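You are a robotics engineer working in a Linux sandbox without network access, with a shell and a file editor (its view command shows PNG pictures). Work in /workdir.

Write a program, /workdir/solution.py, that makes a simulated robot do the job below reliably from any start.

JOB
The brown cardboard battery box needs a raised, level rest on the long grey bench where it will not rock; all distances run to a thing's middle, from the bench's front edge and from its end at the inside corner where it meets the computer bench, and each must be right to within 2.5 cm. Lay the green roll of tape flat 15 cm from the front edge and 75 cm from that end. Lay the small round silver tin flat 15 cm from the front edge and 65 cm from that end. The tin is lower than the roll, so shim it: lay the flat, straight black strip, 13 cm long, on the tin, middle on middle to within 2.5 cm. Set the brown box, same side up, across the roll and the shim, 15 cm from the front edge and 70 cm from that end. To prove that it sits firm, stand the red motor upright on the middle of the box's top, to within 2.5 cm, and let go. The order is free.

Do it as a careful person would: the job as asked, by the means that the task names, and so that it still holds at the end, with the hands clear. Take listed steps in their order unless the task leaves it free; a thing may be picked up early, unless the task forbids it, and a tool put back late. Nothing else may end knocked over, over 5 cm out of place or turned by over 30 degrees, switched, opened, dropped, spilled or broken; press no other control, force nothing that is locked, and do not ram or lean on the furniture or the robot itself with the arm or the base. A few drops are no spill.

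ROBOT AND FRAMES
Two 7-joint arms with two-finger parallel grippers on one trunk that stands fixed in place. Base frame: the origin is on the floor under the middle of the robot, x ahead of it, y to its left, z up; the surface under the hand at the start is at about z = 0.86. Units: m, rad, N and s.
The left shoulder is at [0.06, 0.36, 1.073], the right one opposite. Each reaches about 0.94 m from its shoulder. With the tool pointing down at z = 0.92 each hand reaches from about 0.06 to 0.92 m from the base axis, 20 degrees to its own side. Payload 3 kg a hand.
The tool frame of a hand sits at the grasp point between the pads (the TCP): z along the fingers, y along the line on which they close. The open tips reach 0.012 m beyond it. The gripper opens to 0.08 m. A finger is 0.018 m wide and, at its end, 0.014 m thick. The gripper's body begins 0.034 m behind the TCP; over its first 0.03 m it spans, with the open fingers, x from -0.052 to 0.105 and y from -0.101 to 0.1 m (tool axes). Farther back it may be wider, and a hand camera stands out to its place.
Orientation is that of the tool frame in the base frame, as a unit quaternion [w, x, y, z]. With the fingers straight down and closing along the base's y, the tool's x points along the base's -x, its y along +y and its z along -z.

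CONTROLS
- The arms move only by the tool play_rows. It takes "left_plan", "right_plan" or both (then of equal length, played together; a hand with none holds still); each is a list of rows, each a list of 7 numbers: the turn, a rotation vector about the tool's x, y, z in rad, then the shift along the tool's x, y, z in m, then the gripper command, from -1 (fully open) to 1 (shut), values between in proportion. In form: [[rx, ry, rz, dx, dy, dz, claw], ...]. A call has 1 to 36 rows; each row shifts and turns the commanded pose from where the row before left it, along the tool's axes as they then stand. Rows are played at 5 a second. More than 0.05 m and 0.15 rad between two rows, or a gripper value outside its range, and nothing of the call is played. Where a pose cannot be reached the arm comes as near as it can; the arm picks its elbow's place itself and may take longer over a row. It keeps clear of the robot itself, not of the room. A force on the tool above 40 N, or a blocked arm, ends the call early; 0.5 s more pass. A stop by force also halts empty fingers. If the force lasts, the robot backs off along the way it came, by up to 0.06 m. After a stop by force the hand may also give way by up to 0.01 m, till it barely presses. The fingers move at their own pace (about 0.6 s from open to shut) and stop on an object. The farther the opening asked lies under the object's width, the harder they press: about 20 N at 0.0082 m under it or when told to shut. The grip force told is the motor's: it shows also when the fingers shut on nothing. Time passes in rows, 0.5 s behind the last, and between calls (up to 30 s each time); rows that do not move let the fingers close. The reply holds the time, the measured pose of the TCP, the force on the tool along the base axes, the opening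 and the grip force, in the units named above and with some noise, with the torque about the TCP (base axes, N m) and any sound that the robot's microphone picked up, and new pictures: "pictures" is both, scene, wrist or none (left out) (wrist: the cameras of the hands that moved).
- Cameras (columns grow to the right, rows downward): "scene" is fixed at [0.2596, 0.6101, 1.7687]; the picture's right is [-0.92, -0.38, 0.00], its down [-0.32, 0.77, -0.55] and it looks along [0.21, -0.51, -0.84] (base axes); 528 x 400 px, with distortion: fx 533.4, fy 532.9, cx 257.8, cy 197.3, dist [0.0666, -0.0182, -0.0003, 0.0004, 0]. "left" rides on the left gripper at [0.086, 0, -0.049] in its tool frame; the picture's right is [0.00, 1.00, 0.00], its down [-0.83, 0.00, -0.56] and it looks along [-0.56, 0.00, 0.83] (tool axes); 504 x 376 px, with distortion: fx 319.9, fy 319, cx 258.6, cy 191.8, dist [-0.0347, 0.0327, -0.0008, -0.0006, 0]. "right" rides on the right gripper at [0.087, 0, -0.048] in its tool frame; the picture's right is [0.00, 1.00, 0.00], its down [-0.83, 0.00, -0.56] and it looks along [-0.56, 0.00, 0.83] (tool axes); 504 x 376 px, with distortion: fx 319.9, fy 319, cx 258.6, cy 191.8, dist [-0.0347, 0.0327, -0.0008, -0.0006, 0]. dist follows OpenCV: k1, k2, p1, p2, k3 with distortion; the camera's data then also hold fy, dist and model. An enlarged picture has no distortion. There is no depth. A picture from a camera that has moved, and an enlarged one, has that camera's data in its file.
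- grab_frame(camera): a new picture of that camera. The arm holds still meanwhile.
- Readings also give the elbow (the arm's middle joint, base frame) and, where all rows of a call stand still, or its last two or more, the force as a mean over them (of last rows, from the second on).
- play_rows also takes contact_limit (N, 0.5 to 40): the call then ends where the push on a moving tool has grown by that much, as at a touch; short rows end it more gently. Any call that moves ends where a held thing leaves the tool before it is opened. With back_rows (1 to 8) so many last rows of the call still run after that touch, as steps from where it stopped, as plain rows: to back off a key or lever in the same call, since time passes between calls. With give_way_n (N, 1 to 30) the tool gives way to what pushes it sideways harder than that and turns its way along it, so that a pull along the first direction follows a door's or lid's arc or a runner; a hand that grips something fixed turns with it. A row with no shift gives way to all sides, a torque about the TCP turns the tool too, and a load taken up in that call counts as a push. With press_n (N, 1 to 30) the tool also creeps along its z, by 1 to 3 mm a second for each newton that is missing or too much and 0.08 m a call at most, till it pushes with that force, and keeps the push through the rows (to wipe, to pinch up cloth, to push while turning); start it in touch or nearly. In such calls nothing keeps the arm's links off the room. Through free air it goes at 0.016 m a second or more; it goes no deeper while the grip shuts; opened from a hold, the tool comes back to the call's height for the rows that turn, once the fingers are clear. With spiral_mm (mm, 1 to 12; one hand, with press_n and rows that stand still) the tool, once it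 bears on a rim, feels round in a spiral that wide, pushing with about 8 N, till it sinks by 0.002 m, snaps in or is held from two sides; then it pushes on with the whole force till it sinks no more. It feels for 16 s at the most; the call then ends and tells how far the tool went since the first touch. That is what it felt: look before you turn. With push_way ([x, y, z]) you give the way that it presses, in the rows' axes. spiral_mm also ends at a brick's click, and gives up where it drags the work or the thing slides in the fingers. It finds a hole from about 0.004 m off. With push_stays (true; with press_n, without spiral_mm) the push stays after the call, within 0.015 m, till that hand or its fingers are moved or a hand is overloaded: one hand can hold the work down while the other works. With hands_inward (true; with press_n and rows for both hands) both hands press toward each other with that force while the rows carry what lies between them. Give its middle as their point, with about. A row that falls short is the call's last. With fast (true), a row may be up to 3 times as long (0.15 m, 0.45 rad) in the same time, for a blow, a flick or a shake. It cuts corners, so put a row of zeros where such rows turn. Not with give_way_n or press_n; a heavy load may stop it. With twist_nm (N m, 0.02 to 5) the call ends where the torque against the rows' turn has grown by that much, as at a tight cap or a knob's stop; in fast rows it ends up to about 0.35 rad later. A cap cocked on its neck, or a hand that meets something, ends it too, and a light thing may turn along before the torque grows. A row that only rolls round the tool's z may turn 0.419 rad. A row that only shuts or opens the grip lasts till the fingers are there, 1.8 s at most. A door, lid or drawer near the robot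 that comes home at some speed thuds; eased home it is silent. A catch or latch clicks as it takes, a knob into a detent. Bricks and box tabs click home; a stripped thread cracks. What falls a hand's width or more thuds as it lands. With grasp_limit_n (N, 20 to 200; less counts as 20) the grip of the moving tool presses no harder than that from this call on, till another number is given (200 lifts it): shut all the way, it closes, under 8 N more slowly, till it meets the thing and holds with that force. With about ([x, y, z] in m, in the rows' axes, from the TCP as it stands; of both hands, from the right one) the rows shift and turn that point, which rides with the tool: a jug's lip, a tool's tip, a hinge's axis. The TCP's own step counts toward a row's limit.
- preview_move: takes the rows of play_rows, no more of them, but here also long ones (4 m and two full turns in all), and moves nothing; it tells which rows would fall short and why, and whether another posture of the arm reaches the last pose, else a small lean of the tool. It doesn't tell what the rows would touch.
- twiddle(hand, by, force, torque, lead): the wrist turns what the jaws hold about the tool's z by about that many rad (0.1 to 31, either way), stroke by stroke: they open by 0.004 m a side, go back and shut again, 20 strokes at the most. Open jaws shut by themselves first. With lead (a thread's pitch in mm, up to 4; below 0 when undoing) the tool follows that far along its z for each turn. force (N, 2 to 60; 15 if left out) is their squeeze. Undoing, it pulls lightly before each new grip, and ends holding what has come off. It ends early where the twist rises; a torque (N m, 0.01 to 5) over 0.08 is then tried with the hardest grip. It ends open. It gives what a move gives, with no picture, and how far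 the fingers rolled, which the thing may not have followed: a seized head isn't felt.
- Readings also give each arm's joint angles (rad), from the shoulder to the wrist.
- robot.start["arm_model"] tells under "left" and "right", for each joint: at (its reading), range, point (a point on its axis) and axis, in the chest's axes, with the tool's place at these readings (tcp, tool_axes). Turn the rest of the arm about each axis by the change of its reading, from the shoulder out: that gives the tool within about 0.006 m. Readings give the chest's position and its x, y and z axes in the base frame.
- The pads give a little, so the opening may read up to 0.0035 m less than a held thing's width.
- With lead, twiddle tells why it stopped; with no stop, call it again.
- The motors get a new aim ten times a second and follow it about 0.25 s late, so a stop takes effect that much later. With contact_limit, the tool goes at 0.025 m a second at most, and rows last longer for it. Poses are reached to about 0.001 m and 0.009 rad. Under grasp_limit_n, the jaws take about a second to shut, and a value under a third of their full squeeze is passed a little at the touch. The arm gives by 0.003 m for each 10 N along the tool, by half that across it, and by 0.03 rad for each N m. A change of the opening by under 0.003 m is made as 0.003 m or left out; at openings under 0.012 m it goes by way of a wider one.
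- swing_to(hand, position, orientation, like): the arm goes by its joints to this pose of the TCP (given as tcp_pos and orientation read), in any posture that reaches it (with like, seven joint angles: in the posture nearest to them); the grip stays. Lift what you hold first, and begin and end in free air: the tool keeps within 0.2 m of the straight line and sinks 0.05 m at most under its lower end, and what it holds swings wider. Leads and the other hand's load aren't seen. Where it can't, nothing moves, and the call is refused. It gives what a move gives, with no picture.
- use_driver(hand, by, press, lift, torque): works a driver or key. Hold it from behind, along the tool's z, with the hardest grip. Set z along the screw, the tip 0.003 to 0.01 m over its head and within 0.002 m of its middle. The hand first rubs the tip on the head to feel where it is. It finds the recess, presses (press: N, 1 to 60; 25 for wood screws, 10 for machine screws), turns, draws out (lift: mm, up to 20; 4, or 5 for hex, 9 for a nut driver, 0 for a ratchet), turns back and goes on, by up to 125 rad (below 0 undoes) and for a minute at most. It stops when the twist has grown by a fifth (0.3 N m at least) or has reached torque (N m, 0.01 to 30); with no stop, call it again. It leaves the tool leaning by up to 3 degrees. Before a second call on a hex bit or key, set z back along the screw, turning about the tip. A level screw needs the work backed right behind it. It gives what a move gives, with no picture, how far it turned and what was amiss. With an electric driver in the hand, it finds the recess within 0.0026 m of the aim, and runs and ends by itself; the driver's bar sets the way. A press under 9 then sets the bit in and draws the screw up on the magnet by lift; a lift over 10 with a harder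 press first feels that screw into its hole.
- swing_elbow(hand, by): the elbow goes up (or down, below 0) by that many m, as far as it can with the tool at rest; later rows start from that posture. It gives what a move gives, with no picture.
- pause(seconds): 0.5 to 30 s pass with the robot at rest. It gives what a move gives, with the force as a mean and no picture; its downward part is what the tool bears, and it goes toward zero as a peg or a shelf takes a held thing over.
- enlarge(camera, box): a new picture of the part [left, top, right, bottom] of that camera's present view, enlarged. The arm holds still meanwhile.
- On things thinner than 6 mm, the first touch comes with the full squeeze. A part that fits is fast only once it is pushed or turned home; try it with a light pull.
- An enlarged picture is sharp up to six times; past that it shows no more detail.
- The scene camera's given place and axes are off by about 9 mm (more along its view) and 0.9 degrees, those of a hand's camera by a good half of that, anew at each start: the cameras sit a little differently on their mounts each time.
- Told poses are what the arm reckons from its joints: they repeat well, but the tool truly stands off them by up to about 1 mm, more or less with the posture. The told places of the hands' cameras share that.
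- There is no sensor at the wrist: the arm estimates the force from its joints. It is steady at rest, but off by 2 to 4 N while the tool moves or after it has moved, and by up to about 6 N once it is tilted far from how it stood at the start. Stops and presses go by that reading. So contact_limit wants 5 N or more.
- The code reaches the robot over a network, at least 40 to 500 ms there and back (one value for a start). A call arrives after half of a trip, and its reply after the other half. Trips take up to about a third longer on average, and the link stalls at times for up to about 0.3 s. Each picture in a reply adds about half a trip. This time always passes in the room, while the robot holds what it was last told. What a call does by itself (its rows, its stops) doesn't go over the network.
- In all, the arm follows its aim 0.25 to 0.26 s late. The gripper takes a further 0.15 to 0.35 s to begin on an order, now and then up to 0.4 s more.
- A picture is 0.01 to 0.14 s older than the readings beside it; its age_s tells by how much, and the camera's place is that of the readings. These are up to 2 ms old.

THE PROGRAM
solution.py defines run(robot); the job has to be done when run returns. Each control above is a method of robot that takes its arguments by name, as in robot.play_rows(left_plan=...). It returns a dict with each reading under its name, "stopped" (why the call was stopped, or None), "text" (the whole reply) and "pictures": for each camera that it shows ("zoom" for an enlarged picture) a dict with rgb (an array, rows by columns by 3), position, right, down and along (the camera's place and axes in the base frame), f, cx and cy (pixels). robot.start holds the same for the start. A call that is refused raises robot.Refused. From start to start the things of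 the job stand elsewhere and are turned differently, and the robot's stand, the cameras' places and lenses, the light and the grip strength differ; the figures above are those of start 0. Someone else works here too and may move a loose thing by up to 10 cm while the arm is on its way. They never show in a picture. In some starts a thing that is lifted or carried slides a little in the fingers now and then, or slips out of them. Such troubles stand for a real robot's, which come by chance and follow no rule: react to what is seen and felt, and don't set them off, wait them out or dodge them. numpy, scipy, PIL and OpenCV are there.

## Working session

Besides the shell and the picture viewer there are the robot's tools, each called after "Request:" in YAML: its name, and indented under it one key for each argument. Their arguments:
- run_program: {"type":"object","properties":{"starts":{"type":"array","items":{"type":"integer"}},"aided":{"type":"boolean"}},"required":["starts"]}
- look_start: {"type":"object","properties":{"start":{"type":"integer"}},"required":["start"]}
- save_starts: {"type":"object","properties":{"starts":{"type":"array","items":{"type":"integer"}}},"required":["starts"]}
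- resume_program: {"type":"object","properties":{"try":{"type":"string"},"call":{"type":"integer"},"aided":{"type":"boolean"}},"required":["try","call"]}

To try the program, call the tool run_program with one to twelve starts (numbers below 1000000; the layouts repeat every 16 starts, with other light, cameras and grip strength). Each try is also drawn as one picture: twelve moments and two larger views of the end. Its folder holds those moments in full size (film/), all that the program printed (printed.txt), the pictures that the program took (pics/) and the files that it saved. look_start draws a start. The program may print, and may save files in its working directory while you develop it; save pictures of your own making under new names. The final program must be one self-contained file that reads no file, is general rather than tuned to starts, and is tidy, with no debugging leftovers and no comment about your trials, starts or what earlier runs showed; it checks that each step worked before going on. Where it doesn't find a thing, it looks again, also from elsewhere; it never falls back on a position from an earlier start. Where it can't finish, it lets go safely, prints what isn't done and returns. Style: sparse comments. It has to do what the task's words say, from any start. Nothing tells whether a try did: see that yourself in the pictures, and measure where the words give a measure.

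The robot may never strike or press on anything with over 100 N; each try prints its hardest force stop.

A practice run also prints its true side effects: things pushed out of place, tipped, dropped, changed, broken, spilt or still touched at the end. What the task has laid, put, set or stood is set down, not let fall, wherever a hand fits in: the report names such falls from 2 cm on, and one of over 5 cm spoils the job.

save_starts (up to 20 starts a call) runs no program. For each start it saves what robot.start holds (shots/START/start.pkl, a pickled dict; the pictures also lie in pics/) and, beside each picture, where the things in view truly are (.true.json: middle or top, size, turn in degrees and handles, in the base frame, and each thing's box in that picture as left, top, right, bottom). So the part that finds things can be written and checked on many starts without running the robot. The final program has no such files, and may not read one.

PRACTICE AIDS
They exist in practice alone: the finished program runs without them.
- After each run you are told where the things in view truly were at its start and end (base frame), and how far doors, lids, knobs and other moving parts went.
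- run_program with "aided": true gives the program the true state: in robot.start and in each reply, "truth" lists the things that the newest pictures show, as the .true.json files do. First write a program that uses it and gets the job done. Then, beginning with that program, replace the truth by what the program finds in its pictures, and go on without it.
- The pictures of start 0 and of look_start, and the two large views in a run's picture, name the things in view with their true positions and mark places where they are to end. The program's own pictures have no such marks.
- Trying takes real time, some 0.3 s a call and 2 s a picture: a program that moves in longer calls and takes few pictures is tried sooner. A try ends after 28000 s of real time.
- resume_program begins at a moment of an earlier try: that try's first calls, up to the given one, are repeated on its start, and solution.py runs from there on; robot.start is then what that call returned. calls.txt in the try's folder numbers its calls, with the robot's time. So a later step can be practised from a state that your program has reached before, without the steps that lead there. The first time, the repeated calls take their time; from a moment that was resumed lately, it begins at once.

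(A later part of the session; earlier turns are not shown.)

Request:
run_program:
  starts: [104,105,106,107,108,109,110,111]
  aided: false

```text
start 104: the program ran to its end; ended at 349 s after 166 calls; force stops 0; side effects: none; picture: runs/019_start104/film.png
truly, at the start (base frame, m): insulating tape middle [0.5, 0.03, 0.869], turned 180.0 degrees; solder paste tin middle [0.52, -0.12, 0.867], turned 180.0 degrees; frame arm middle [0.29, 0.05, 0.862], turned -90.0 degrees; battery box middle [0.465, 0.38, 1.01], turned -176.0 degrees; brushless motor middle [0.492, -0.25, 0.879], turned 180.0 degrees; black mapping drone second propeller middle [0.62, 0.18, 1.001], turned to 0.0 degrees (shut 0.0, open 360.0); black mapping drone first propeller middle [0.29, 0.18, 1.001], turned to -0.0 degrees (shut 0.0, open 360.0); black mapping drone middle [0.455, 0.38, 0.927], turned 180.0 degrees; telemetry radio middle [0.56, -0.513, 1.02], turned 180.0 degrees
truly, at the end (base frame, m): insulating tape middle [0.349, -0.08, 0.87], turned -173.0 degrees; solder paste tin middle [0.349, -0.178, 0.867], turned 165.0 degrees; frame arm middle [0.352, -0.18, 0.876], turned -178.0 degrees; battery box middle [0.349, -0.129, 0.909], turned 90.0 degrees; brushless motor middle [0.342, -0.127, 0.958], turned 165.0 degrees; grey inspection drone fourth propeller middle [0.335, 0.585, 1.12], turned to 0.0 degrees (shut 0.0, open 360.0); grey inspection drone first propeller middle [0.575, 0.585, 1.12], turned to 0.0 degrees (shut 0.0, open 360.0); black mapping drone fourth propeller middle [0.29, 0.58, 1.001], turned to -0.0 degrees (shut 0.0, open 360.0); telemetry radio middle [0.56, -0.513, 1.02], turned 180.0 degrees; black mapping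 drone middle [0.455, 0.38, 0.927], turned 180.0 degrees; black mapping drone first propeller middle [0.29, 0.18, 1.001], turned to -0.0 degrees (shut 0.0, open 360.0); gimbal box middle [0.51, -0.5, 0.915], turned -178.0 degrees; speed controller middle [0.29, -0.44, 0.865], turned -150.0 degrees; black mapping drone second propeller middle [0.62, 0.18, 1.001], turned to -0.0 degrees (shut 0.0, open 360.0)
truly, parts that move: black mapping drone second propeller turns from 0 (shut) to 360 (open) degrees: 0 at the start, 0 to 0 on the way, -0 at the end; black mapping drone first propeller turns from 0 (shut) to 360 (open) degrees: -0 at the start, -0 to -0 on the way, -0 at the end; grey inspection drone first propeller turns from 0 (shut) to 360 (open) degrees: 0 at the start, 0 to 0 on the way, 0 at the end; grey inspection drone fourth propeller turns from 0 (shut) to 360 (open) degrees: 0 at the start, 0 to 0 on the way, 0 at the end; black mapping drone third propeller turns from 0 (shut) to 360 (open) degrees: 0 at the start, 0 to 0 on the way, -0 at the end; black mapping drone fourth propeller turns from 0 (shut) to 360 (open) degrees: -0 at the start, -0 to -0 on the way, -0 at the end; copier copy button slides from 0 (shut) to 4 (open) mm: -0 at the start, -0 to -0 on the way, -0 at the end
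Setback: the tape slipped out of the fingers.
Setback: the motor slipped out of the fingers.
The job is done.

start 105: the program ran to its end; ended at 418 s after 190 calls; force stops 0; side effects: none; picture: runs/019_start105/film.png
truly, at the start (base frame, m): insulating tape middle [0.5, 0.08, 0.869], turned -180.0 degrees; solder paste tin middle [0.52, -0.07, 0.867], turned -180.0 degrees; frame arm middle [0.29, 0.1, 0.862], turned -90.0 degrees; battery box middle [0.465, 0.43, 1.01], turned -176.0 degrees; brushless motor middle [0.492, -0.2, 0.879], turned -180.0 degrees; black mapping drone second propeller middle [0.62, 0.23, 1.001], turned to 0.0 degrees (shut 0.0, open 360.0); grey inspection drone first propeller middle [0.575, 0.635, 1.12], turned to 0.0 degrees (shut 0.0, open 360.0); black mapping drone middle [0.455, 0.43, 0.927], turned -180.0 degrees; black mapping drone first propeller middle [0.29, 0.23, 1.001], turned to -0.0 degrees (shut 0.0, open 360.0); telemetry radio middle [0.56, -0.462, 1.02], turned -180.0 degrees; grey inspection drone fourth propeller middle [0.335, 0.635, 1.12], turned to 0.0 degrees (shut 0.0, open 360.0); gimbal box middle [0.51, -0.45, 0.915], turned -178.0 degrees; black mapping drone third propeller middle [0.62, 0.63, 1.001], turned to 0.0 degrees (shut 0.0, open 360.0); speed controller middle [0.29, -0.39, 0.865], turned -150.0 degrees
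truly, at the end (base frame, m): insulating tape middle [0.348, -0.029, 0.87], turned -165.0 degrees; solder paste tin middle [0.347, -0.128, 0.867], turned -178.0 degrees; frame arm middle [0.346, -0.127, 0.876], turned -178.0 degrees; battery box middle [0.347, -0.079, 0.909], turned 90.0 degrees; brushless motor middle [0.34, -0.078, 0.958], turned 172.0 degrees; grey inspection drone fourth propeller middle [0.335, 0.635, 1.12], turned to 0.0 degrees (shut 0.0, open 360.0); grey inspection drone first propeller middle [0.575, 0.635, 1.12], turned to 0.0 degrees (shut 0.0, open 360.0); telemetry radio middle [0.56, -0.462, 1.02], turned -180.0 degrees; black mapping drone first propeller middle [0.29, 0.23, 1.001], turned to -0.0 degrees (shut 0.0, open 360.0); black mapping drone fourth propeller middle [0.29, 0.63, 1.001], turned to -0.0 degrees (shut 0.0, open 360.0); black mapping drone middle [0.455, 0.43, 0.927], turned 180.0 degrees; gimbal box middle [0.51, -0.45, 0.915], turned -178.0 degrees; black mapping drone second propeller middle [0.62, 0.23, 1.001], turned to -0.0 degrees (shut 0.0, open 360.0); speed controller middle [0.29, -0.39, 0.865], turned -150.0 degrees
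truly, parts that move: black mapping drone second propeller turns from 0 (shut) to 360 (open) degrees: 0 at the start, 0 to 0 on the way, -0 at the end; grey inspection drone first propeller turns from 0 (shut) to 360 (open) degrees: 0 at the start, 0 to 0 on the way, 0 at the end; black mapping drone first propeller turns from 0 (shut) to 360 (open) degrees: -0 at the start, -0 to -0 on the way, -0 at the end; grey inspection drone fourth propeller turns from 0 (shut) to 360 (open) degrees: 0 at the start, 0 to 0 on the way, 0 at the end; black mapping drone third propeller turns from 0 (shut) to 360 (open) degrees: 0 at the start, 0 to 0 on the way, -0 at the end; black mapping drone fourth propeller turns from 0 (shut) to 360 (open) degrees: -0 at the start, -0 to -0 on the way, -0 at the end; copier copy button slides from 0 (shut) to 4 (open) mm: -0 at the start, -0 to -0 on the way, -0 at the end; copier power button slides from 0 (shut) to 4 (open) mm: -0 at the start, -0 to -0 on the way, -0 at the end
Setback: the tin slipped out of the fingers.
Setback: the tin slipped out of the fingers.
Setback: the tape slipped out of the fingers.
Setback: the motor slipped out of the fingers.
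The job is done.

start 106: the program ran to its end; ended at 266 s after 120 calls; force stops 0; side effects: none; picture: runs/019_start106/film.png
truly, at the start (base frame, m): insulating tape middle [0.6, -0.02, 0.869], turned 180.0 degrees; solder paste tin middle [0.62, -0.17, 0.867], turned 180.0 degrees; frame arm middle [0.39, 0.0, 0.862], turned -90.0 degrees; battery box middle [0.565, 0.33, 1.01], turned -176.0 degrees; brushless motor middle [0.592, -0.3, 0.879], turned 180.0 degrees; black mapping drone second propeller middle [0.72, 0.13, 1.001], turned to 0.0 degrees (shut 0.0, open 360.0); black mapping drone first propeller middle [0.39, 0.13, 1.001], turned to -0.0 degrees (shut 0.0, open 360.0); black mapping drone middle [0.555, 0.33, 0.927], turned 180.0 degrees; grey inspection drone first propeller middle [0.675, 0.535, 1.12], turned to 0.0 degrees (shut 0.0, open 360.0); black mapping drone third propeller middle [0.72, 0.53, 1.001], turned to 0.0 degrees (shut 0.0, open 360.0); black mapping drone fourth propeller middle [0.39, 0.53, 1.001], turned to -0.0 degrees (shut 0.0, open 360.0); telemetry radio middle [0.66, -0.563, 1.02], turned 180.0 degrees
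truly, at the end (base frame, m): insulating tape middle [0.449, -0.13, 0.87], turned -165.0 degrees; solder paste tin middle [0.445, -0.231, 0.867], turned 165.0 degrees; frame arm middle [0.446, -0.234, 0.876], turned -180.0 degrees; battery box middle [0.449, -0.18, 0.909], turned 90.0 degrees; brushless motor middle [0.44, -0.181, 0.958], turned 180.0 degrees; speed controller middle [0.39, -0.49, 0.865], turned -150.0 degrees; telemetry radio middle [0.66, -0.563, 1.02], turned 180.0 degrees
truly, parts that move: black mapping drone second propeller turns from 0 (shut) to 360 (open) degrees: 0 at the start, 0 to 0 on the way, 0 at the end; black mapping drone first propeller turns from 0 (shut) to 360 (open) degrees: -0 at the start, -0 to -0 on the way, 0 at the end; grey inspection drone first propeller turns from 0 (shut) to 360 (open) degrees: 0 at the start, 0 to 0 on the way, 0 at the end; black mapping drone third propeller turns from 0 (shut) to 360 (open) degrees: 0 at the start, 0 to 0 on the way, 0 at the end; black mapping drone fourth propeller turns from 0 (shut) to 360 (open) degrees: -0 at the start, -0 to -0 on the way, 0 at the end; grey inspection drone fourth propeller turns from 0 (shut) to 360 (open) degrees: 0 at the start, 0 to 0 on the way, 0 at the end
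The job is done.

start 107: the program ran to its end; ended at 287 s after 132 calls; force stops 0; side effects: none; picture: runs/019_start107/film.png
truly, at the start (base frame, m): insulating tape middle [0.55, -0.02, 0.869], turned 180.0 degrees; solder paste tin middle [0.57, -0.17, 0.867], turned 180.0 degrees; frame arm middle [0.34, 0.0, 0.862], turned -90.0 degrees; battery box middle [0.515, 0.33, 1.01], turned -176.0 degrees; brushless motor middle [0.542, -0.3, 0.879], turned 180.0 degrees; black mapping drone second propeller middle [0.67, 0.13, 1.001], turned to 0.0 degrees (shut 0.0, open 360.0); black mapping drone first propeller middle [0.34, 0.13, 1.001], turned to -0.0 degrees (shut 0.0, open 360.0); black mapping drone middle [0.505, 0.33, 0.927], turned 180.0 degrees; grey inspection drone first propeller middle [0.625, 0.535, 1.12], turned to 0.0 degrees (shut 0.0, open 360.0); grey inspection drone fourth propeller middle [0.385, 0.535, 1.12], turned to 0.0 degrees (shut 0.0, open 360.0); telemetry radio middle [0.61, -0.563, 1.02], turned 180.0 degrees; black mapping drone third propeller middle [0.67, 0.53, 1.001], turned to 0.0 degrees (shut 0.0, open 360.0); gimbal box middle [0.56, -0.55, 0.915], turned -178.0 degrees
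truly, at the end (base frame, m): insulating tape middle [0.401, -0.127, 0.87], turned 165.0 degrees; solder paste tin middle [0.399, -0.228, 0.867], turned 165.0 degrees; frame arm middle [0.402, -0.227, 0.876], turned -177.0 degrees; battery box middle [0.399, -0.181, 0.909], turned 90.0 degrees; brushless motor middle [0.391, -0.183, 0.958], turned -150.0 degrees; grey inspection drone fourth propeller middle [0.385, 0.535, 1.12], turned to 0.0 degrees (shut 0.0, open 360.0); grey inspection drone first propeller middle [0.625, 0.535, 1.12], turned to 0.0 degrees (shut 0.0, open 360.0); black mapping drone middle [0.505, 0.33, 0.927], turned 180.0 degrees; telemetry radio middle [0.61, -0.563, 1.02], turned 180.0 degrees; black mapping drone first propeller middle [0.34, 0.13, 1.001], turned to 0.0 degrees (shut 0.0, open 360.0); grey inspection drone middle [0.505, 0.735, 0.986], turned -90.0 degrees; black mapping drone third propeller middle [0.67, 0.53, 1.001], turned to 0.0 degrees (shut 0.0, open 360.0); speed controller middle [0.34, -0.49, 0.865], turned -150.0 degrees; gimbal box middle [0.56, -0.55, 0.915], turned -178.0 degrees
truly, parts that move: black mapping drone second propeller turns from 0 (shut) to 360 (open) degrees: 0 at the start, 0 to 0 on the way, 0 at the end; black mapping drone first propeller turns from 0 (shut) to 360 (open) degrees: -0 at the start, -0 to -0 on the way, 0 at the end; grey inspection drone first propeller turns from 0 (shut) to 360 (open) degrees: 0 at the start, 0 to 0 on the way, 0 at the end; grey inspection drone fourth propeller turns from 0 (shut) to 360 (open) degrees: 0 at the start, 0 to 0 on the way, 0 at the end; black mapping drone third propeller turns from 0 (shut) to 360 (open) degrees: 0 at the start,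 0 to 0 on the way, 0 at the end; black mapping drone fourth propeller turns from 0 (shut) to 360 (open) degrees: -0 at the start, -0 to -0 on the way, -0 at the end
Setback: the motor slipped out of the fingers.
The job is done.

start 108: the program ran to its end; ended at 261 s after 124 calls; force stops 0; side effects: none; picture: runs/019_start108/film.png
truly, at the start (base frame, m): insulating tape middle [0.65, -0.02, 0.869], turned 180.0 degrees; solder paste tin middle [0.67, -0.17, 0.867], turned 180.0 degrees; frame arm middle [0.44, 0.0, 0.862], turned -90.0 degrees; battery box middle [0.615, 0.33, 1.01], turned -176.0 degrees; brushless motor middle [0.642, -0.3, 0.879], turned 180.0 degrees; black mapping drone first propeller middle [0.44, 0.13, 1.001], turned to -0.0 degrees (shut 0.0, open 360.0); black mapping drone second propeller middle [0.77, 0.13, 1.001], turned to 0.0 degrees (shut 0.0, open 360.0); black mapping drone middle [0.605, 0.33, 0.927], turned 180.0 degrees; grey inspection drone fourth propeller middle [0.485, 0.535, 1.12], turned to 0.0 degrees (shut 0.0, open 360.0); black mapping drone third propeller middle [0.77, 0.53, 1.001], turned to 0.0 degrees (shut 0.0, open 360.0); telemetry radio middle [0.71, -0.563, 1.02], turned 180.0 degrees; gimbal box middle [0.66, -0.55, 0.915], turned -178.0 degrees
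truly, at the end (base frame, m): insulating tape middle [0.502, -0.131, 0.87], turned 165.0 degrees; solder paste tin middle [0.499, -0.233, 0.867], turned 136.0 degrees; frame arm middle [0.505, -0.232, 0.876], turned -177.0 degrees; battery box middle [0.502, -0.181, 0.909], turned 90.0 degrees; brushless motor middle [0.494, -0.18, 0.958], turned 165.0 degrees; grey inspection drone fourth propeller middle [0.485, 0.535, 1.12], turned to 0.0 degrees (shut 0.0, open 360.0); grey inspection drone first propeller middle [0.725, 0.535, 1.12], turned to 0.0 degrees (shut 0.0, open 360.0); black mapping drone first propeller middle [0.44, 0.13, 1.001], turned to 0.0 degrees (shut 0.0, open 360.0); speed controller middle [0.44, -0.49, 0.865], turned -150.0 degrees; black mapping drone middle [0.605, 0.33, 0.927], turned 180.0 degrees
truly, parts that move: black mapping drone first propeller turns from 0 (shut) to 360 (open) degrees: -0 at the start, -0 to -0 on the way, 0 at the end; black mapping drone second propeller turns from 0 (shut) to 360 (open) degrees: 0 at the start, 0 to 0 on the way, 0 at the end; grey inspection drone fourth propeller turns from 0 (shut) to 360 (open) degrees: 0 at the start, 0 to 0 on the way, 0 at the end; black mapping drone third propeller turns from 0 (shut) to 360 (open) degrees: 0 at the start, 0 to 0 on the way, 0 at the end; black mapping drone fourth propeller turns from 0 (shut) to 360 (open) degrees: -0 at the start, -0 to -0 on the way, -0 at the end; grey inspection drone first propeller turns from 0 (shut) to 360 (open) degrees: 0 at the start, 0 to 0 on the way, 0 at the end
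Setback: the tin is not where it was.
The job is done.

start 109: the program ran to its end; ended at 285 s after 118 calls; force stops 0; side effects: none; picture: runs/019_start109/film.png
truly, at the start (base frame, m): insulating tape middle [0.6, 0.08, 0.869], turned 180.0 degrees; solder paste tin middle [0.62, -0.07, 0.867], turned 180.0 degrees; frame arm middle [0.39, 0.1, 0.862], turned -90.0 degrees; battery box middle [0.565, 0.43, 1.01], turned -176.0 degrees; brushless motor middle [0.592, -0.2, 0.879], turned 180.0 degrees; black mapping drone second propeller middle [0.72, 0.23, 1.001], turned to 0.0 degrees (shut 0.0, open 360.0); black mapping drone middle [0.555, 0.43, 0.927], turned 180.0 degrees; grey inspection drone fourth propeller middle [0.435, 0.635, 1.12], turned to 0.0 degrees (shut 0.0, open 360.0)
truly, at the end (base frame, m): insulating tape middle [0.449, -0.027, 0.87], turned -165.0 degrees; solder paste tin middle [0.448, -0.127, 0.867], turned 165.0 degrees; frame arm middle [0.45, -0.127, 0.876], turned -179.0 degrees; battery box middle [0.451, -0.077, 0.909], turned 90.0 degrees; brushless motor middle [0.442, -0.078, 0.958], turned -180.0 degrees; grey inspection drone fourth propeller middle [0.435, 0.635, 1.12], turned to 0.0 degrees (shut 0.0, open 360.0); black mapping drone first propeller middle [0.39, 0.23, 1.001], turned to 0.0 degrees (shut 0.0, open 360.0); black mapping drone fourth propeller middle [0.39, 0.63, 1.001], turned to 0.0 degrees (shut 0.0, open 360.0); grey inspection drone first propeller middle [0.675, 0.635, 1.12], turned to 0.0 degrees (shut 0.0, open 360.0); black mapping drone middle [0.555, 0.43, 0.927], turned 180.0 degrees; telemetry radio middle [0.66, -0.463, 1.02], turned 180.0 degrees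; speed controller middle [0.39, -0.39, 0.865], turned -150.0 degrees; gimbal box middle [0.61, -0.45, 0.915], turned -178.0 degrees; lithium battery middle [0.375, -0.584, 0.874], turned -110.0 degrees
truly, parts that move: black mapping drone second propeller turns from 0 (shut) to 360 (open) degrees: 0 at the start, 0 to 0 on the way, 0 at the end; grey inspection drone fourth propeller turns from 0 (shut) to 360 (open) degrees: 0 at the start, 0 to 0 on the way, 0 at the end; black mapping drone first propeller turns from 0 (shut) to 360 (open) degrees: -0 at the start, -0 to -0 on the way, 0 at the end; black mapping drone fourth propeller turns from 0 (shut) to 360 (open) degrees: -0 at the start, -0 to -0 on the way, 0 at the end; copier copy button slides from 0 (shut) to 4 (open) mm: -0 at the start, -0 to -0 on the way, -0 at the end; copier power button slides from 0 (shut) to 4 (open) mm: -0 at the start, -0 to -0 on the way, -0 at the end; grey inspection drone first propeller turns from 0 (shut) to 360 (open) degrees: 0 at the start, 0 to 0 on the way, 0 at the end; black mapping drone third propeller turns from 0 (shut) to 360 (open) degrees: 0 at the start, 0 to 0 on the way, 0 at the end
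The job is done.

start 110: the program ran to its end; ended at 333 s after 134 calls; force stops 0; side effects: none; picture: runs/019_start110/film.png
truly, at the start (base frame, m): insulating tape middle [0.65, 0.03, 0.869], turned 180.0 degrees; solder paste tin middle [0.67, -0.12, 0.867], turned 180.0 degrees; frame arm middle [0.44, 0.05, 0.862], turned -90.0 degrees; battery box middle [0.615, 0.38, 1.01], turned -176.0 degrees; brushless motor middle [0.642, -0.25, 0.879], turned 180.0 degrees; black mapping drone first propeller middle [0.44, 0.18, 1.001], turned to -0.0 degrees (shut 0.0, open 360.0); telemetry radio middle [0.71, -0.513, 1.02], turned 180.0 degrees; gimbal box middle [0.66, -0.5, 0.915], turned -178.0 degrees; black mapping drone second propeller middle [0.77, 0.18, 1.001], turned to 0.0 degrees (shut 0.0, open 360.0); speed controller middle [0.44, -0.44, 0.865], turned -150.0 degrees; black mapping drone middle [0.605, 0.38, 0.927], turned 180.0 degrees
truly, at the end (base frame, m): insulating tape middle [0.501, -0.08, 0.87], turned 165.0 degrees; solder paste tin middle [0.499, -0.179, 0.867], turned 165.0 degrees; frame arm middle [0.504, -0.179, 0.876], turned -178.0 degrees; battery box middle [0.502, -0.129, 0.909], turned 90.0 degrees; brushless motor middle [0.493, -0.13, 0.958], turned -178.0 degrees; grey inspection drone fourth propeller middle [0.485, 0.585, 1.12], turned to 0.0 degrees (shut 0.0, open 360.0); black mapping drone first propeller middle [0.44, 0.18, 1.001], turned to 0.0 degrees (shut 0.0, open 360.0); grey inspection drone first propeller middle [0.725, 0.585, 1.12], turned to 0.0 degrees (shut 0.0, open 360.0); black mapping drone middle [0.605, 0.38, 0.927], turned 180.0 degrees; speed controller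 middle [0.44, -0.44, 0.865], turned -150.0 degrees
truly, parts that move: black mapping drone first propeller turns from 0 (shut) to 360 (open) degrees: -0 at the start, -0 to -0 on the way, 0 at the end; black mapping drone second propeller turns from 0 (shut) to 360 (open) degrees: 0 at the start, 0 to 0 on the way, 0 at the end; grey inspection drone fourth propeller turns from 0 (shut) to 360 (open) degrees: 0 at the start, 0 to 0 on the way, 0 at the end; grey inspection drone first propeller turns from 0 (shut) to 360 (open) degrees: 0 at the start, 0 to 0 on the way, 0 at the end; black mapping drone fourth propeller turns from 0 (shut) to 360 (open) degrees: -0 at the start, -0 to -0 on the way, -0 at the end; copier copy button slides from 0 (shut) to 4 (open) mm: -0 at the start, -0 to -0 on the way, -0 at the end; black mapping drone third propeller turns from 0 (shut) to 360 (open) degrees: 0 at the start, 0 to 0 on the way, 0 at the end
Setback: the motor slipped out of the fingers.
The job is done.

start 111: the program ran to its end; ended at 327 s after 140 calls; force stops 0; side effects: none; picture: runs/019_start111/film.png
truly, at the start (base frame, m): insulating tape middle [0.6, -0.02, 0.869], turned -180.0 degrees; drone bench top [0.54, 0.6, 0.86], turned -180.0 degrees; solder paste tin middle [0.62, -0.17, 0.867], turned -180.0 degrees; frame arm middle [0.39, 0.0, 0.862], turned -90.0 degrees; battery box middle [0.565, 0.33, 1.01], turned -176.0 degrees; brushless motor middle [0.592, -0.3, 0.879], turned -180.0 degrees; black mapping drone second propeller middle [0.72, 0.13, 1.001], turned to 0.0 degrees (shut 0.0, open 360.0); black mapping drone middle [0.555, 0.33, 0.927], turned -180.0 degrees; grey inspection drone fourth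 propeller middle [0.435, 0.535, 1.12], turned to 0.0 degrees (shut 0.0, open 360.0); black mapping drone third propeller middle [0.72, 0.53, 1.001], turned to 0.0 degrees (shut 0.0, open 360.0)
truly, at the end (base frame, m): insulating tape middle [0.449, -0.129, 0.87], turned -150.0 degrees; drone bench top [0.54, 0.6, 0.86], turned -180.0 degrees; solder paste tin middle [0.446, -0.229, 0.867], turned 173.0 degrees; frame arm middle [0.447, -0.227, 0.876], turned 176.0 degrees; battery box middle [0.447, -0.179, 0.909], turned 89.0 degrees; brushless motor middle [0.44, -0.176, 0.958], turned 157.0 degrees; grey inspection drone fourth propeller middle [0.435, 0.535, 1.12], turned to 0.0 degrees (shut 0.0, open 360.0); black mapping drone fourth propeller middle [0.39, 0.53, 1.001], turned to 0.0 degrees (shut 0.0, open 360.0); grey inspection drone first propeller middle [0.675, 0.535, 1.12], turned to 0.0 degrees (shut 0.0, open 360.0); black mapping drone first propeller middle [0.39, 0.13, 1.001], turned to 0.0 degrees (shut 0.0, open 360.0); black mapping drone middle [0.555, 0.33, 0.927], turned -180.0 degrees; grey inspection drone middle [0.555, 0.735, 0.986], turned -90.0 degrees; speed controller middle [0.39, -0.49, 0.865], turned -150.0 degrees; telemetry radio middle [0.66, -0.562, 1.02], turned -180.0 degrees
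truly, parts that move: black mapping drone second propeller turns from 0 (shut) to 360 (open) degrees: 0 at the start, 0 to 0 on the way, 0 at the end; grey inspection drone fourth propeller turns from 0 (shut) to 360 (open) degrees: 0 at the start, 0 to 0 on the way, 0 at the end; black mapping drone third propeller turns from 0 (shut) to 360 (open) degrees: 0 at the start, 0 to 0 on the way, 0 at the end; black mapping drone fourth propeller turns from 0 (shut) to 360 (open) degrees: -0 at the start, -0 to -0 on the way, 0 at the end; black mapping drone first propeller turns from 0 (shut) to 360 (open) degrees: -0 at the start, -0 to -0 on the way, 0 at the end; grey inspection drone first propeller turns from 0 (shut) to 360 (open) degrees: 0 at the start, 0 to 0 on the way, 0 at the end
Setback: the tin is not where it was.
Setback: the motor slipped out of the fingers.
The job is done.
```

```bash
cd /workdir && cp solution.py dev/good_019.py; ls runs/019_start104; tail -34 runs/019_start107/calls.txt | cut -c1-220
```

```text
calls.txt
film
film.png
pics
printed.txt
solution.py
99 214.7 s play_rows
100 214.8 s grab_frame
101 221.6 s play_rows
102 223.9 s play_rows
103 224.0 s grab_frame
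104 226.2 s play_rows
105 231.2 s play_rows
106 231.3 s grab_frame
107 234.7 s play_rows
108 236.8 s play_rows
109 238.0 s play_rows
110 239.3 s play_rows
111 241.0 s play_rows
112 242.7 s play_rows
113 244.7 s play_rows
114 246.1 s play_rows
115 246.3 s grab_frame
116 252.8 s play_rows
117 253.0 s grab_frame
118 255.1 s play_rows
119 260.2 s play_rows
120 260.4 s grab_frame
121 263.7 s play_rows
122 266.1 s play_rows
123 267.3 s play_rows
124 269.4 s play_rows
125 271.1 s play_rows
126 273.7 s play_rows
127 275.1 s play_rows
128 276.7 s play_rows
129 278.4 s play_rows
130 279.6 s play_rows
131 279.8 s grab_frame
132 286.6 s play_rows
```

```bash
cd /workdir && cmp solution.py dev/main.py && cmp solution.py dev/good_019.py && wc -l solution.py && ls && sed -n 1,200p solution.py
```

```text
1215 solution.py
__pycache__
calls.py
dev
mk.sh
ov.py
ov_left.png
ov_right.png
ov_scene.png
pics
runs
shots
solution.py
start0
t.py
t10.py
t11.py
t12.py
t13.py
t14.py
t15.py
t16.py
t2.py
t3.py
t4.py
t5.py
t6.py
t7.py
t8.py
t9.py
trace.py
v.png
"""Build a level rest from a tape roll and a shimmed tin, set the battery box on it
and stand the motor on the box. Lengths are in m, angles in degrees."""
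import copy
import itertools
from collections import Counter
from contextlib import suppress
from dataclasses import dataclass, replace

import cv2
import numpy as np
from scipy import ndimage
from scipy.optimize import least_squares, minimize
from scipy.sparse.csgraph import connected_components
from scipy.spatial import cKDTree
from scipy.spatial.transform import Rotation

BENCH_Z = 0.86
SIZE = {'tape': (0.062, 0.062, 0.019), 'tin': (0.051, 0.051, 0.014),
        'strip': (0.130, 0.030, 0.005), 'box': (0.150, 0.075, 0.060),
        'motor': (0.047, 0.047, 0.039)}
ROUND = ('tape', 'tin', 'motor')
MOTOR_BELL = (0.006, 0.028)
STRIP_EDGE = np.array([0.065 + 0.009j, 0.048 + 0.0148j, 0.036 + 0.007j, -0.065 + 0.0085j])
UP = np.array([0.0, 0.0, 1.0])
DOWN = np.diag([-1.0, 1.0, -1.0])

ORDER = ('tin', 'strip', 'tape', 'box', 'motor')
SEARCH_ORDER = ('box', 'tape', 'tin', 'strip', 'motor')
PLACES = {'tape': (0.15, 0.75), 'tin': (0.15, 0.65), 'box': (0.15, 0.70)}
RESTS_ON = {'tape': ('tin',), 'tin': ('tape',), 'strip': ('tin', 'tape'), 'box': (), 'motor': ('box',)}
TOLERANCE = 0.012
SURE = {'tape': 0.8, 'tin': 0.38, 'strip': 0.6, 'box': 0.92, 'motor': 0.74}
LIKELY = {'tape': 0.68, 'tin': 0.23, 'strip': 0.36, 'box': 0.75, 'motor': 0.63}

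GRIP_HEIGHT = {'tape': 0.016, 'tin': 0.015, 'strip': 0.0125, 'box': 0.04, 'motor': 0.022}
OPENING = {'tape': 0.08, 'tin': 0.08, 'strip': 0.048, 'box': 0.08, 'motor': 0.08}
WIDTH = {'tape': (0.056, 0.066), 'tin': (0.046, 0.055), 'strip': (0.01, 0.034), 'box': (0.069, 0.0785),
         'motor': (0.04, 0.052)}
# Ways to hold a thing: (lean, shift along it, cost).
HOLDS = {'box': ((0, 0, 0),),
         'strip': ((0, 0, 0), (0, 0.023, 0.5), (0, -0.023, 0.5), (0, -0.036, 1.5), (0, -0.048, 2),
                   (15, 0, 2), (15, 0.023, 2.5), (-15, -0.023, 2.5), (-15, -0.036, 3.5), (-22, -0.036, 5)),
         **dict.fromkeys(ROUND, ((0, 0, 0), (-12, 0, 0.4), (15, 0, 0.7), (30, 0, 2.8)))}
FINGER_ROOM = 0.02
DETOUR = 3
LIFT = 0.035
BOWS = (0, -0.1, 0.1, -0.2, 0.2)
TOUCH = 6
STEPS = 50
SETBACKS = 9
JAMMED = (3, 5)

SHOULDER = (0.06, 0.36, 1.073)
REACH = (0.22, 0.69)
ELBOW_HEIGHT = 1.34
REST = (0.38, 0.42, 1.29, 0, 0, 0)
SURVEY = ((0.46, 0.30, 1.31, 0, 15, 0), (0.41, 0.23, 1.29, 0, 32, 0), (0.32, 0.14, 1.29, 0, 12, 0),
          (0.31, 0.18, 1.22, 0, -22, 0), (0.40, 0.19, 1.29, 50, 20, 0), (0.45, 0.40, 1.30, -60, 20, 0))
CORNER_LOOKS = ((0.14, -0.52, -90), (0.02, -0.58, -75))


def turn(yaw, pitch=0.0, roll=0.0):
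    return Rotation.from_euler('ZYX', [yaw, pitch, roll], degrees=True).as_matrix()


def wrap(angle, around=0.0, period=360.0):
    return (angle - around + period / 2) % period - period / 2 + around


def gap(a, b):
    return float(np.hypot(a[0] - b[0], a[1] - b[1]))


def disc(radius):
    size = 2 * int(radius) + 1
    return cv2.getStructuringElement(cv2.MORPH_ELLIPSE, (size, size))


def cylinder(radius, heights):
    a = np.linspace(0, 2 * np.pi, 32, endpoint=False)
    return np.vstack([np.c_[radius * np.cos(a), radius * np.sin(a), 0 * a + z] for z in heights])


def cuboid(xs, ys, zs):
    return np.array(list(itertools.product(xs, ys, zs)))


@dataclass
class Thing:
    name: str
    foot: np.ndarray
    yaw: float = 0.0
    pitch: float = 0.0
    roll: float = 0.0
    score: float = 1.0

    @property
    def axes(self):
        return turn(self.yaw, self.pitch, self.roll)

    @property
    def middle(self):
        return self.foot + self.axes[:, 2] * SIZE[self.name][2] / 2

    @property
    def top(self):
        return self.hull()[:, 2].max()

    @property
    def tilt(self):
        return np.degrees(np.arccos(min(self.axes[2, 2], 1.0)))

    def face(self, yaw):
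        """Describe a thing whose ends are alike by the heading nearer to yaw."""
        if abs(wrap(self.yaw - yaw)) > 90:
            self.yaw, self.pitch, self.roll = self.yaw + 180, -self.pitch, -self.roll

    def under(self, points, margin):
        x, y, _ = ((points - self.foot) @ self.axes).T
        length, width, _ = SIZE[self.name]
        if self.name in ROUND:
            return np.hypot(x, y) < width / 2 + margin
        return np.maximum(abs(x) - length / 2, abs(y) - width / 2) < margin

    def hull(self, margin=0.0):
        length, width, height = SIZE[self.name]
        if self.name in ROUND:
            local = cylinder(width / 2 + margin, (0, height))
        else:
            x, y = length / 2 + margin, width / 2 + margin
            local = cuboid((-x, x), (-y, y), (0, height))
        return self.foot + local @ self.axes.T

    def points(self):
        length, width, height = SIZE[self.name]
        local = cuboid(*(np.linspace(-s / 2, s / 2, int(s / 0.008) + 2) for s in (length, width)),
                       (0, height / 2, height))
        if self.name in ROUND:
            local = np.vstack([cylinder(width / k, (0, height / 2, height)) for k in (2, 4)])
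        return self.foot + local @ self.axes.T


# ---------------------------------------------------------------- cameras

class View:
    """A hand camera's picture, with the tool's pose and opening at that moment."""

    def __init__(self, picture, tcp, tool, opening):
        self.raw = picture['rgb']
        self.tcp, self.tool, self.opening = tcp, tool, opening
        self.told_at = np.array(picture['position'], float)
        axes = np.array([picture[k] for k in ('right', 'down', 'along')], float).T
        self.told_axes = Rotation.from_matrix(axes).as_matrix()
        self.matrix = np.array([[picture['f'], 0, picture['cx']],
                                [0, picture.get('fy', picture['f']), picture['cy']], [0, 0, 1]])
        self.dist = np.array(picture.get('dist', np.zeros(5)), float)
        self.mount(np.zeros(6))

    def mount(self, error):
        self.at = self.told_at + self.told_axes @ error[:3]
        self.axes = self.told_axes @ Rotation.from_rotvec(error[3:]).as_matrix()

    def develop(self, error, gains):
        self.mount(error)
        self.rgb = cv2.GaussianBlur(self.raw.astype(np.float32), (0, 0), 0.8) * gains
        self.clear = np.ones(self.raw.shape[:2], bool)
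        for side in (-1, 1):
            y = side * (self.opening / 2 + np.array([-0.002, 0.017, 0.005, 0.032]))
            x = (-0.012, 0.012)
            finger = np.vstack([cuboid(x, y[:2], (0.014, -0.01)), cuboid(x, y[2:], (-0.034,))])
            self.clear &= ~self.silhouette(self.tcp + finger @ self.tool.T)
        return self

    def without(self, points):
        """The same view with whatever these points span masked out."""
        view = copy.copy(self)
        view.clear = self.clear & ~self.silhouette(points)
        return view

    def project(self, points):
        q = (points - self.at) @ self.axes
        depth = np.maximum(q[..., 2], 1e-3)
        x, y = np.clip(q[..., 0] / depth, -3, 3), np.clip(q[..., 1] / depth, -3, 3)
        k1, k2, p1, p2, k3 = self.dist
        r = np.minimum(x * x + y * y, 1.5)
        u = x * k + 2 * p1 * x * y + p2 * (r + 2 * x * x)
        v = y * k + 2 * p2 * x * y + p1 * (r + 2 * y * y)
        return np.stack([u, v], -1) * self.matrix.diagonal()[:2] + self.matrix[:2, 2]

    def sights(self, pixels):
        flat = np.asarray(pixels, float).reshape(-1, 1, 2)
        xy = cv2.undistortPoints(flat, self.matrix, self.dist).reshape(-1, 2)
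        return np.c_[xy, np.ones(len(xy))]

    def ground(self, pixels, z):
        rays = self.sights(pixels) @ self.axes.T
        return self.at + rays * ((z - self.at[2]) / np.minimum(rays[:, 2], -0.05))[:, None]

    def silhouette(self, points):
```

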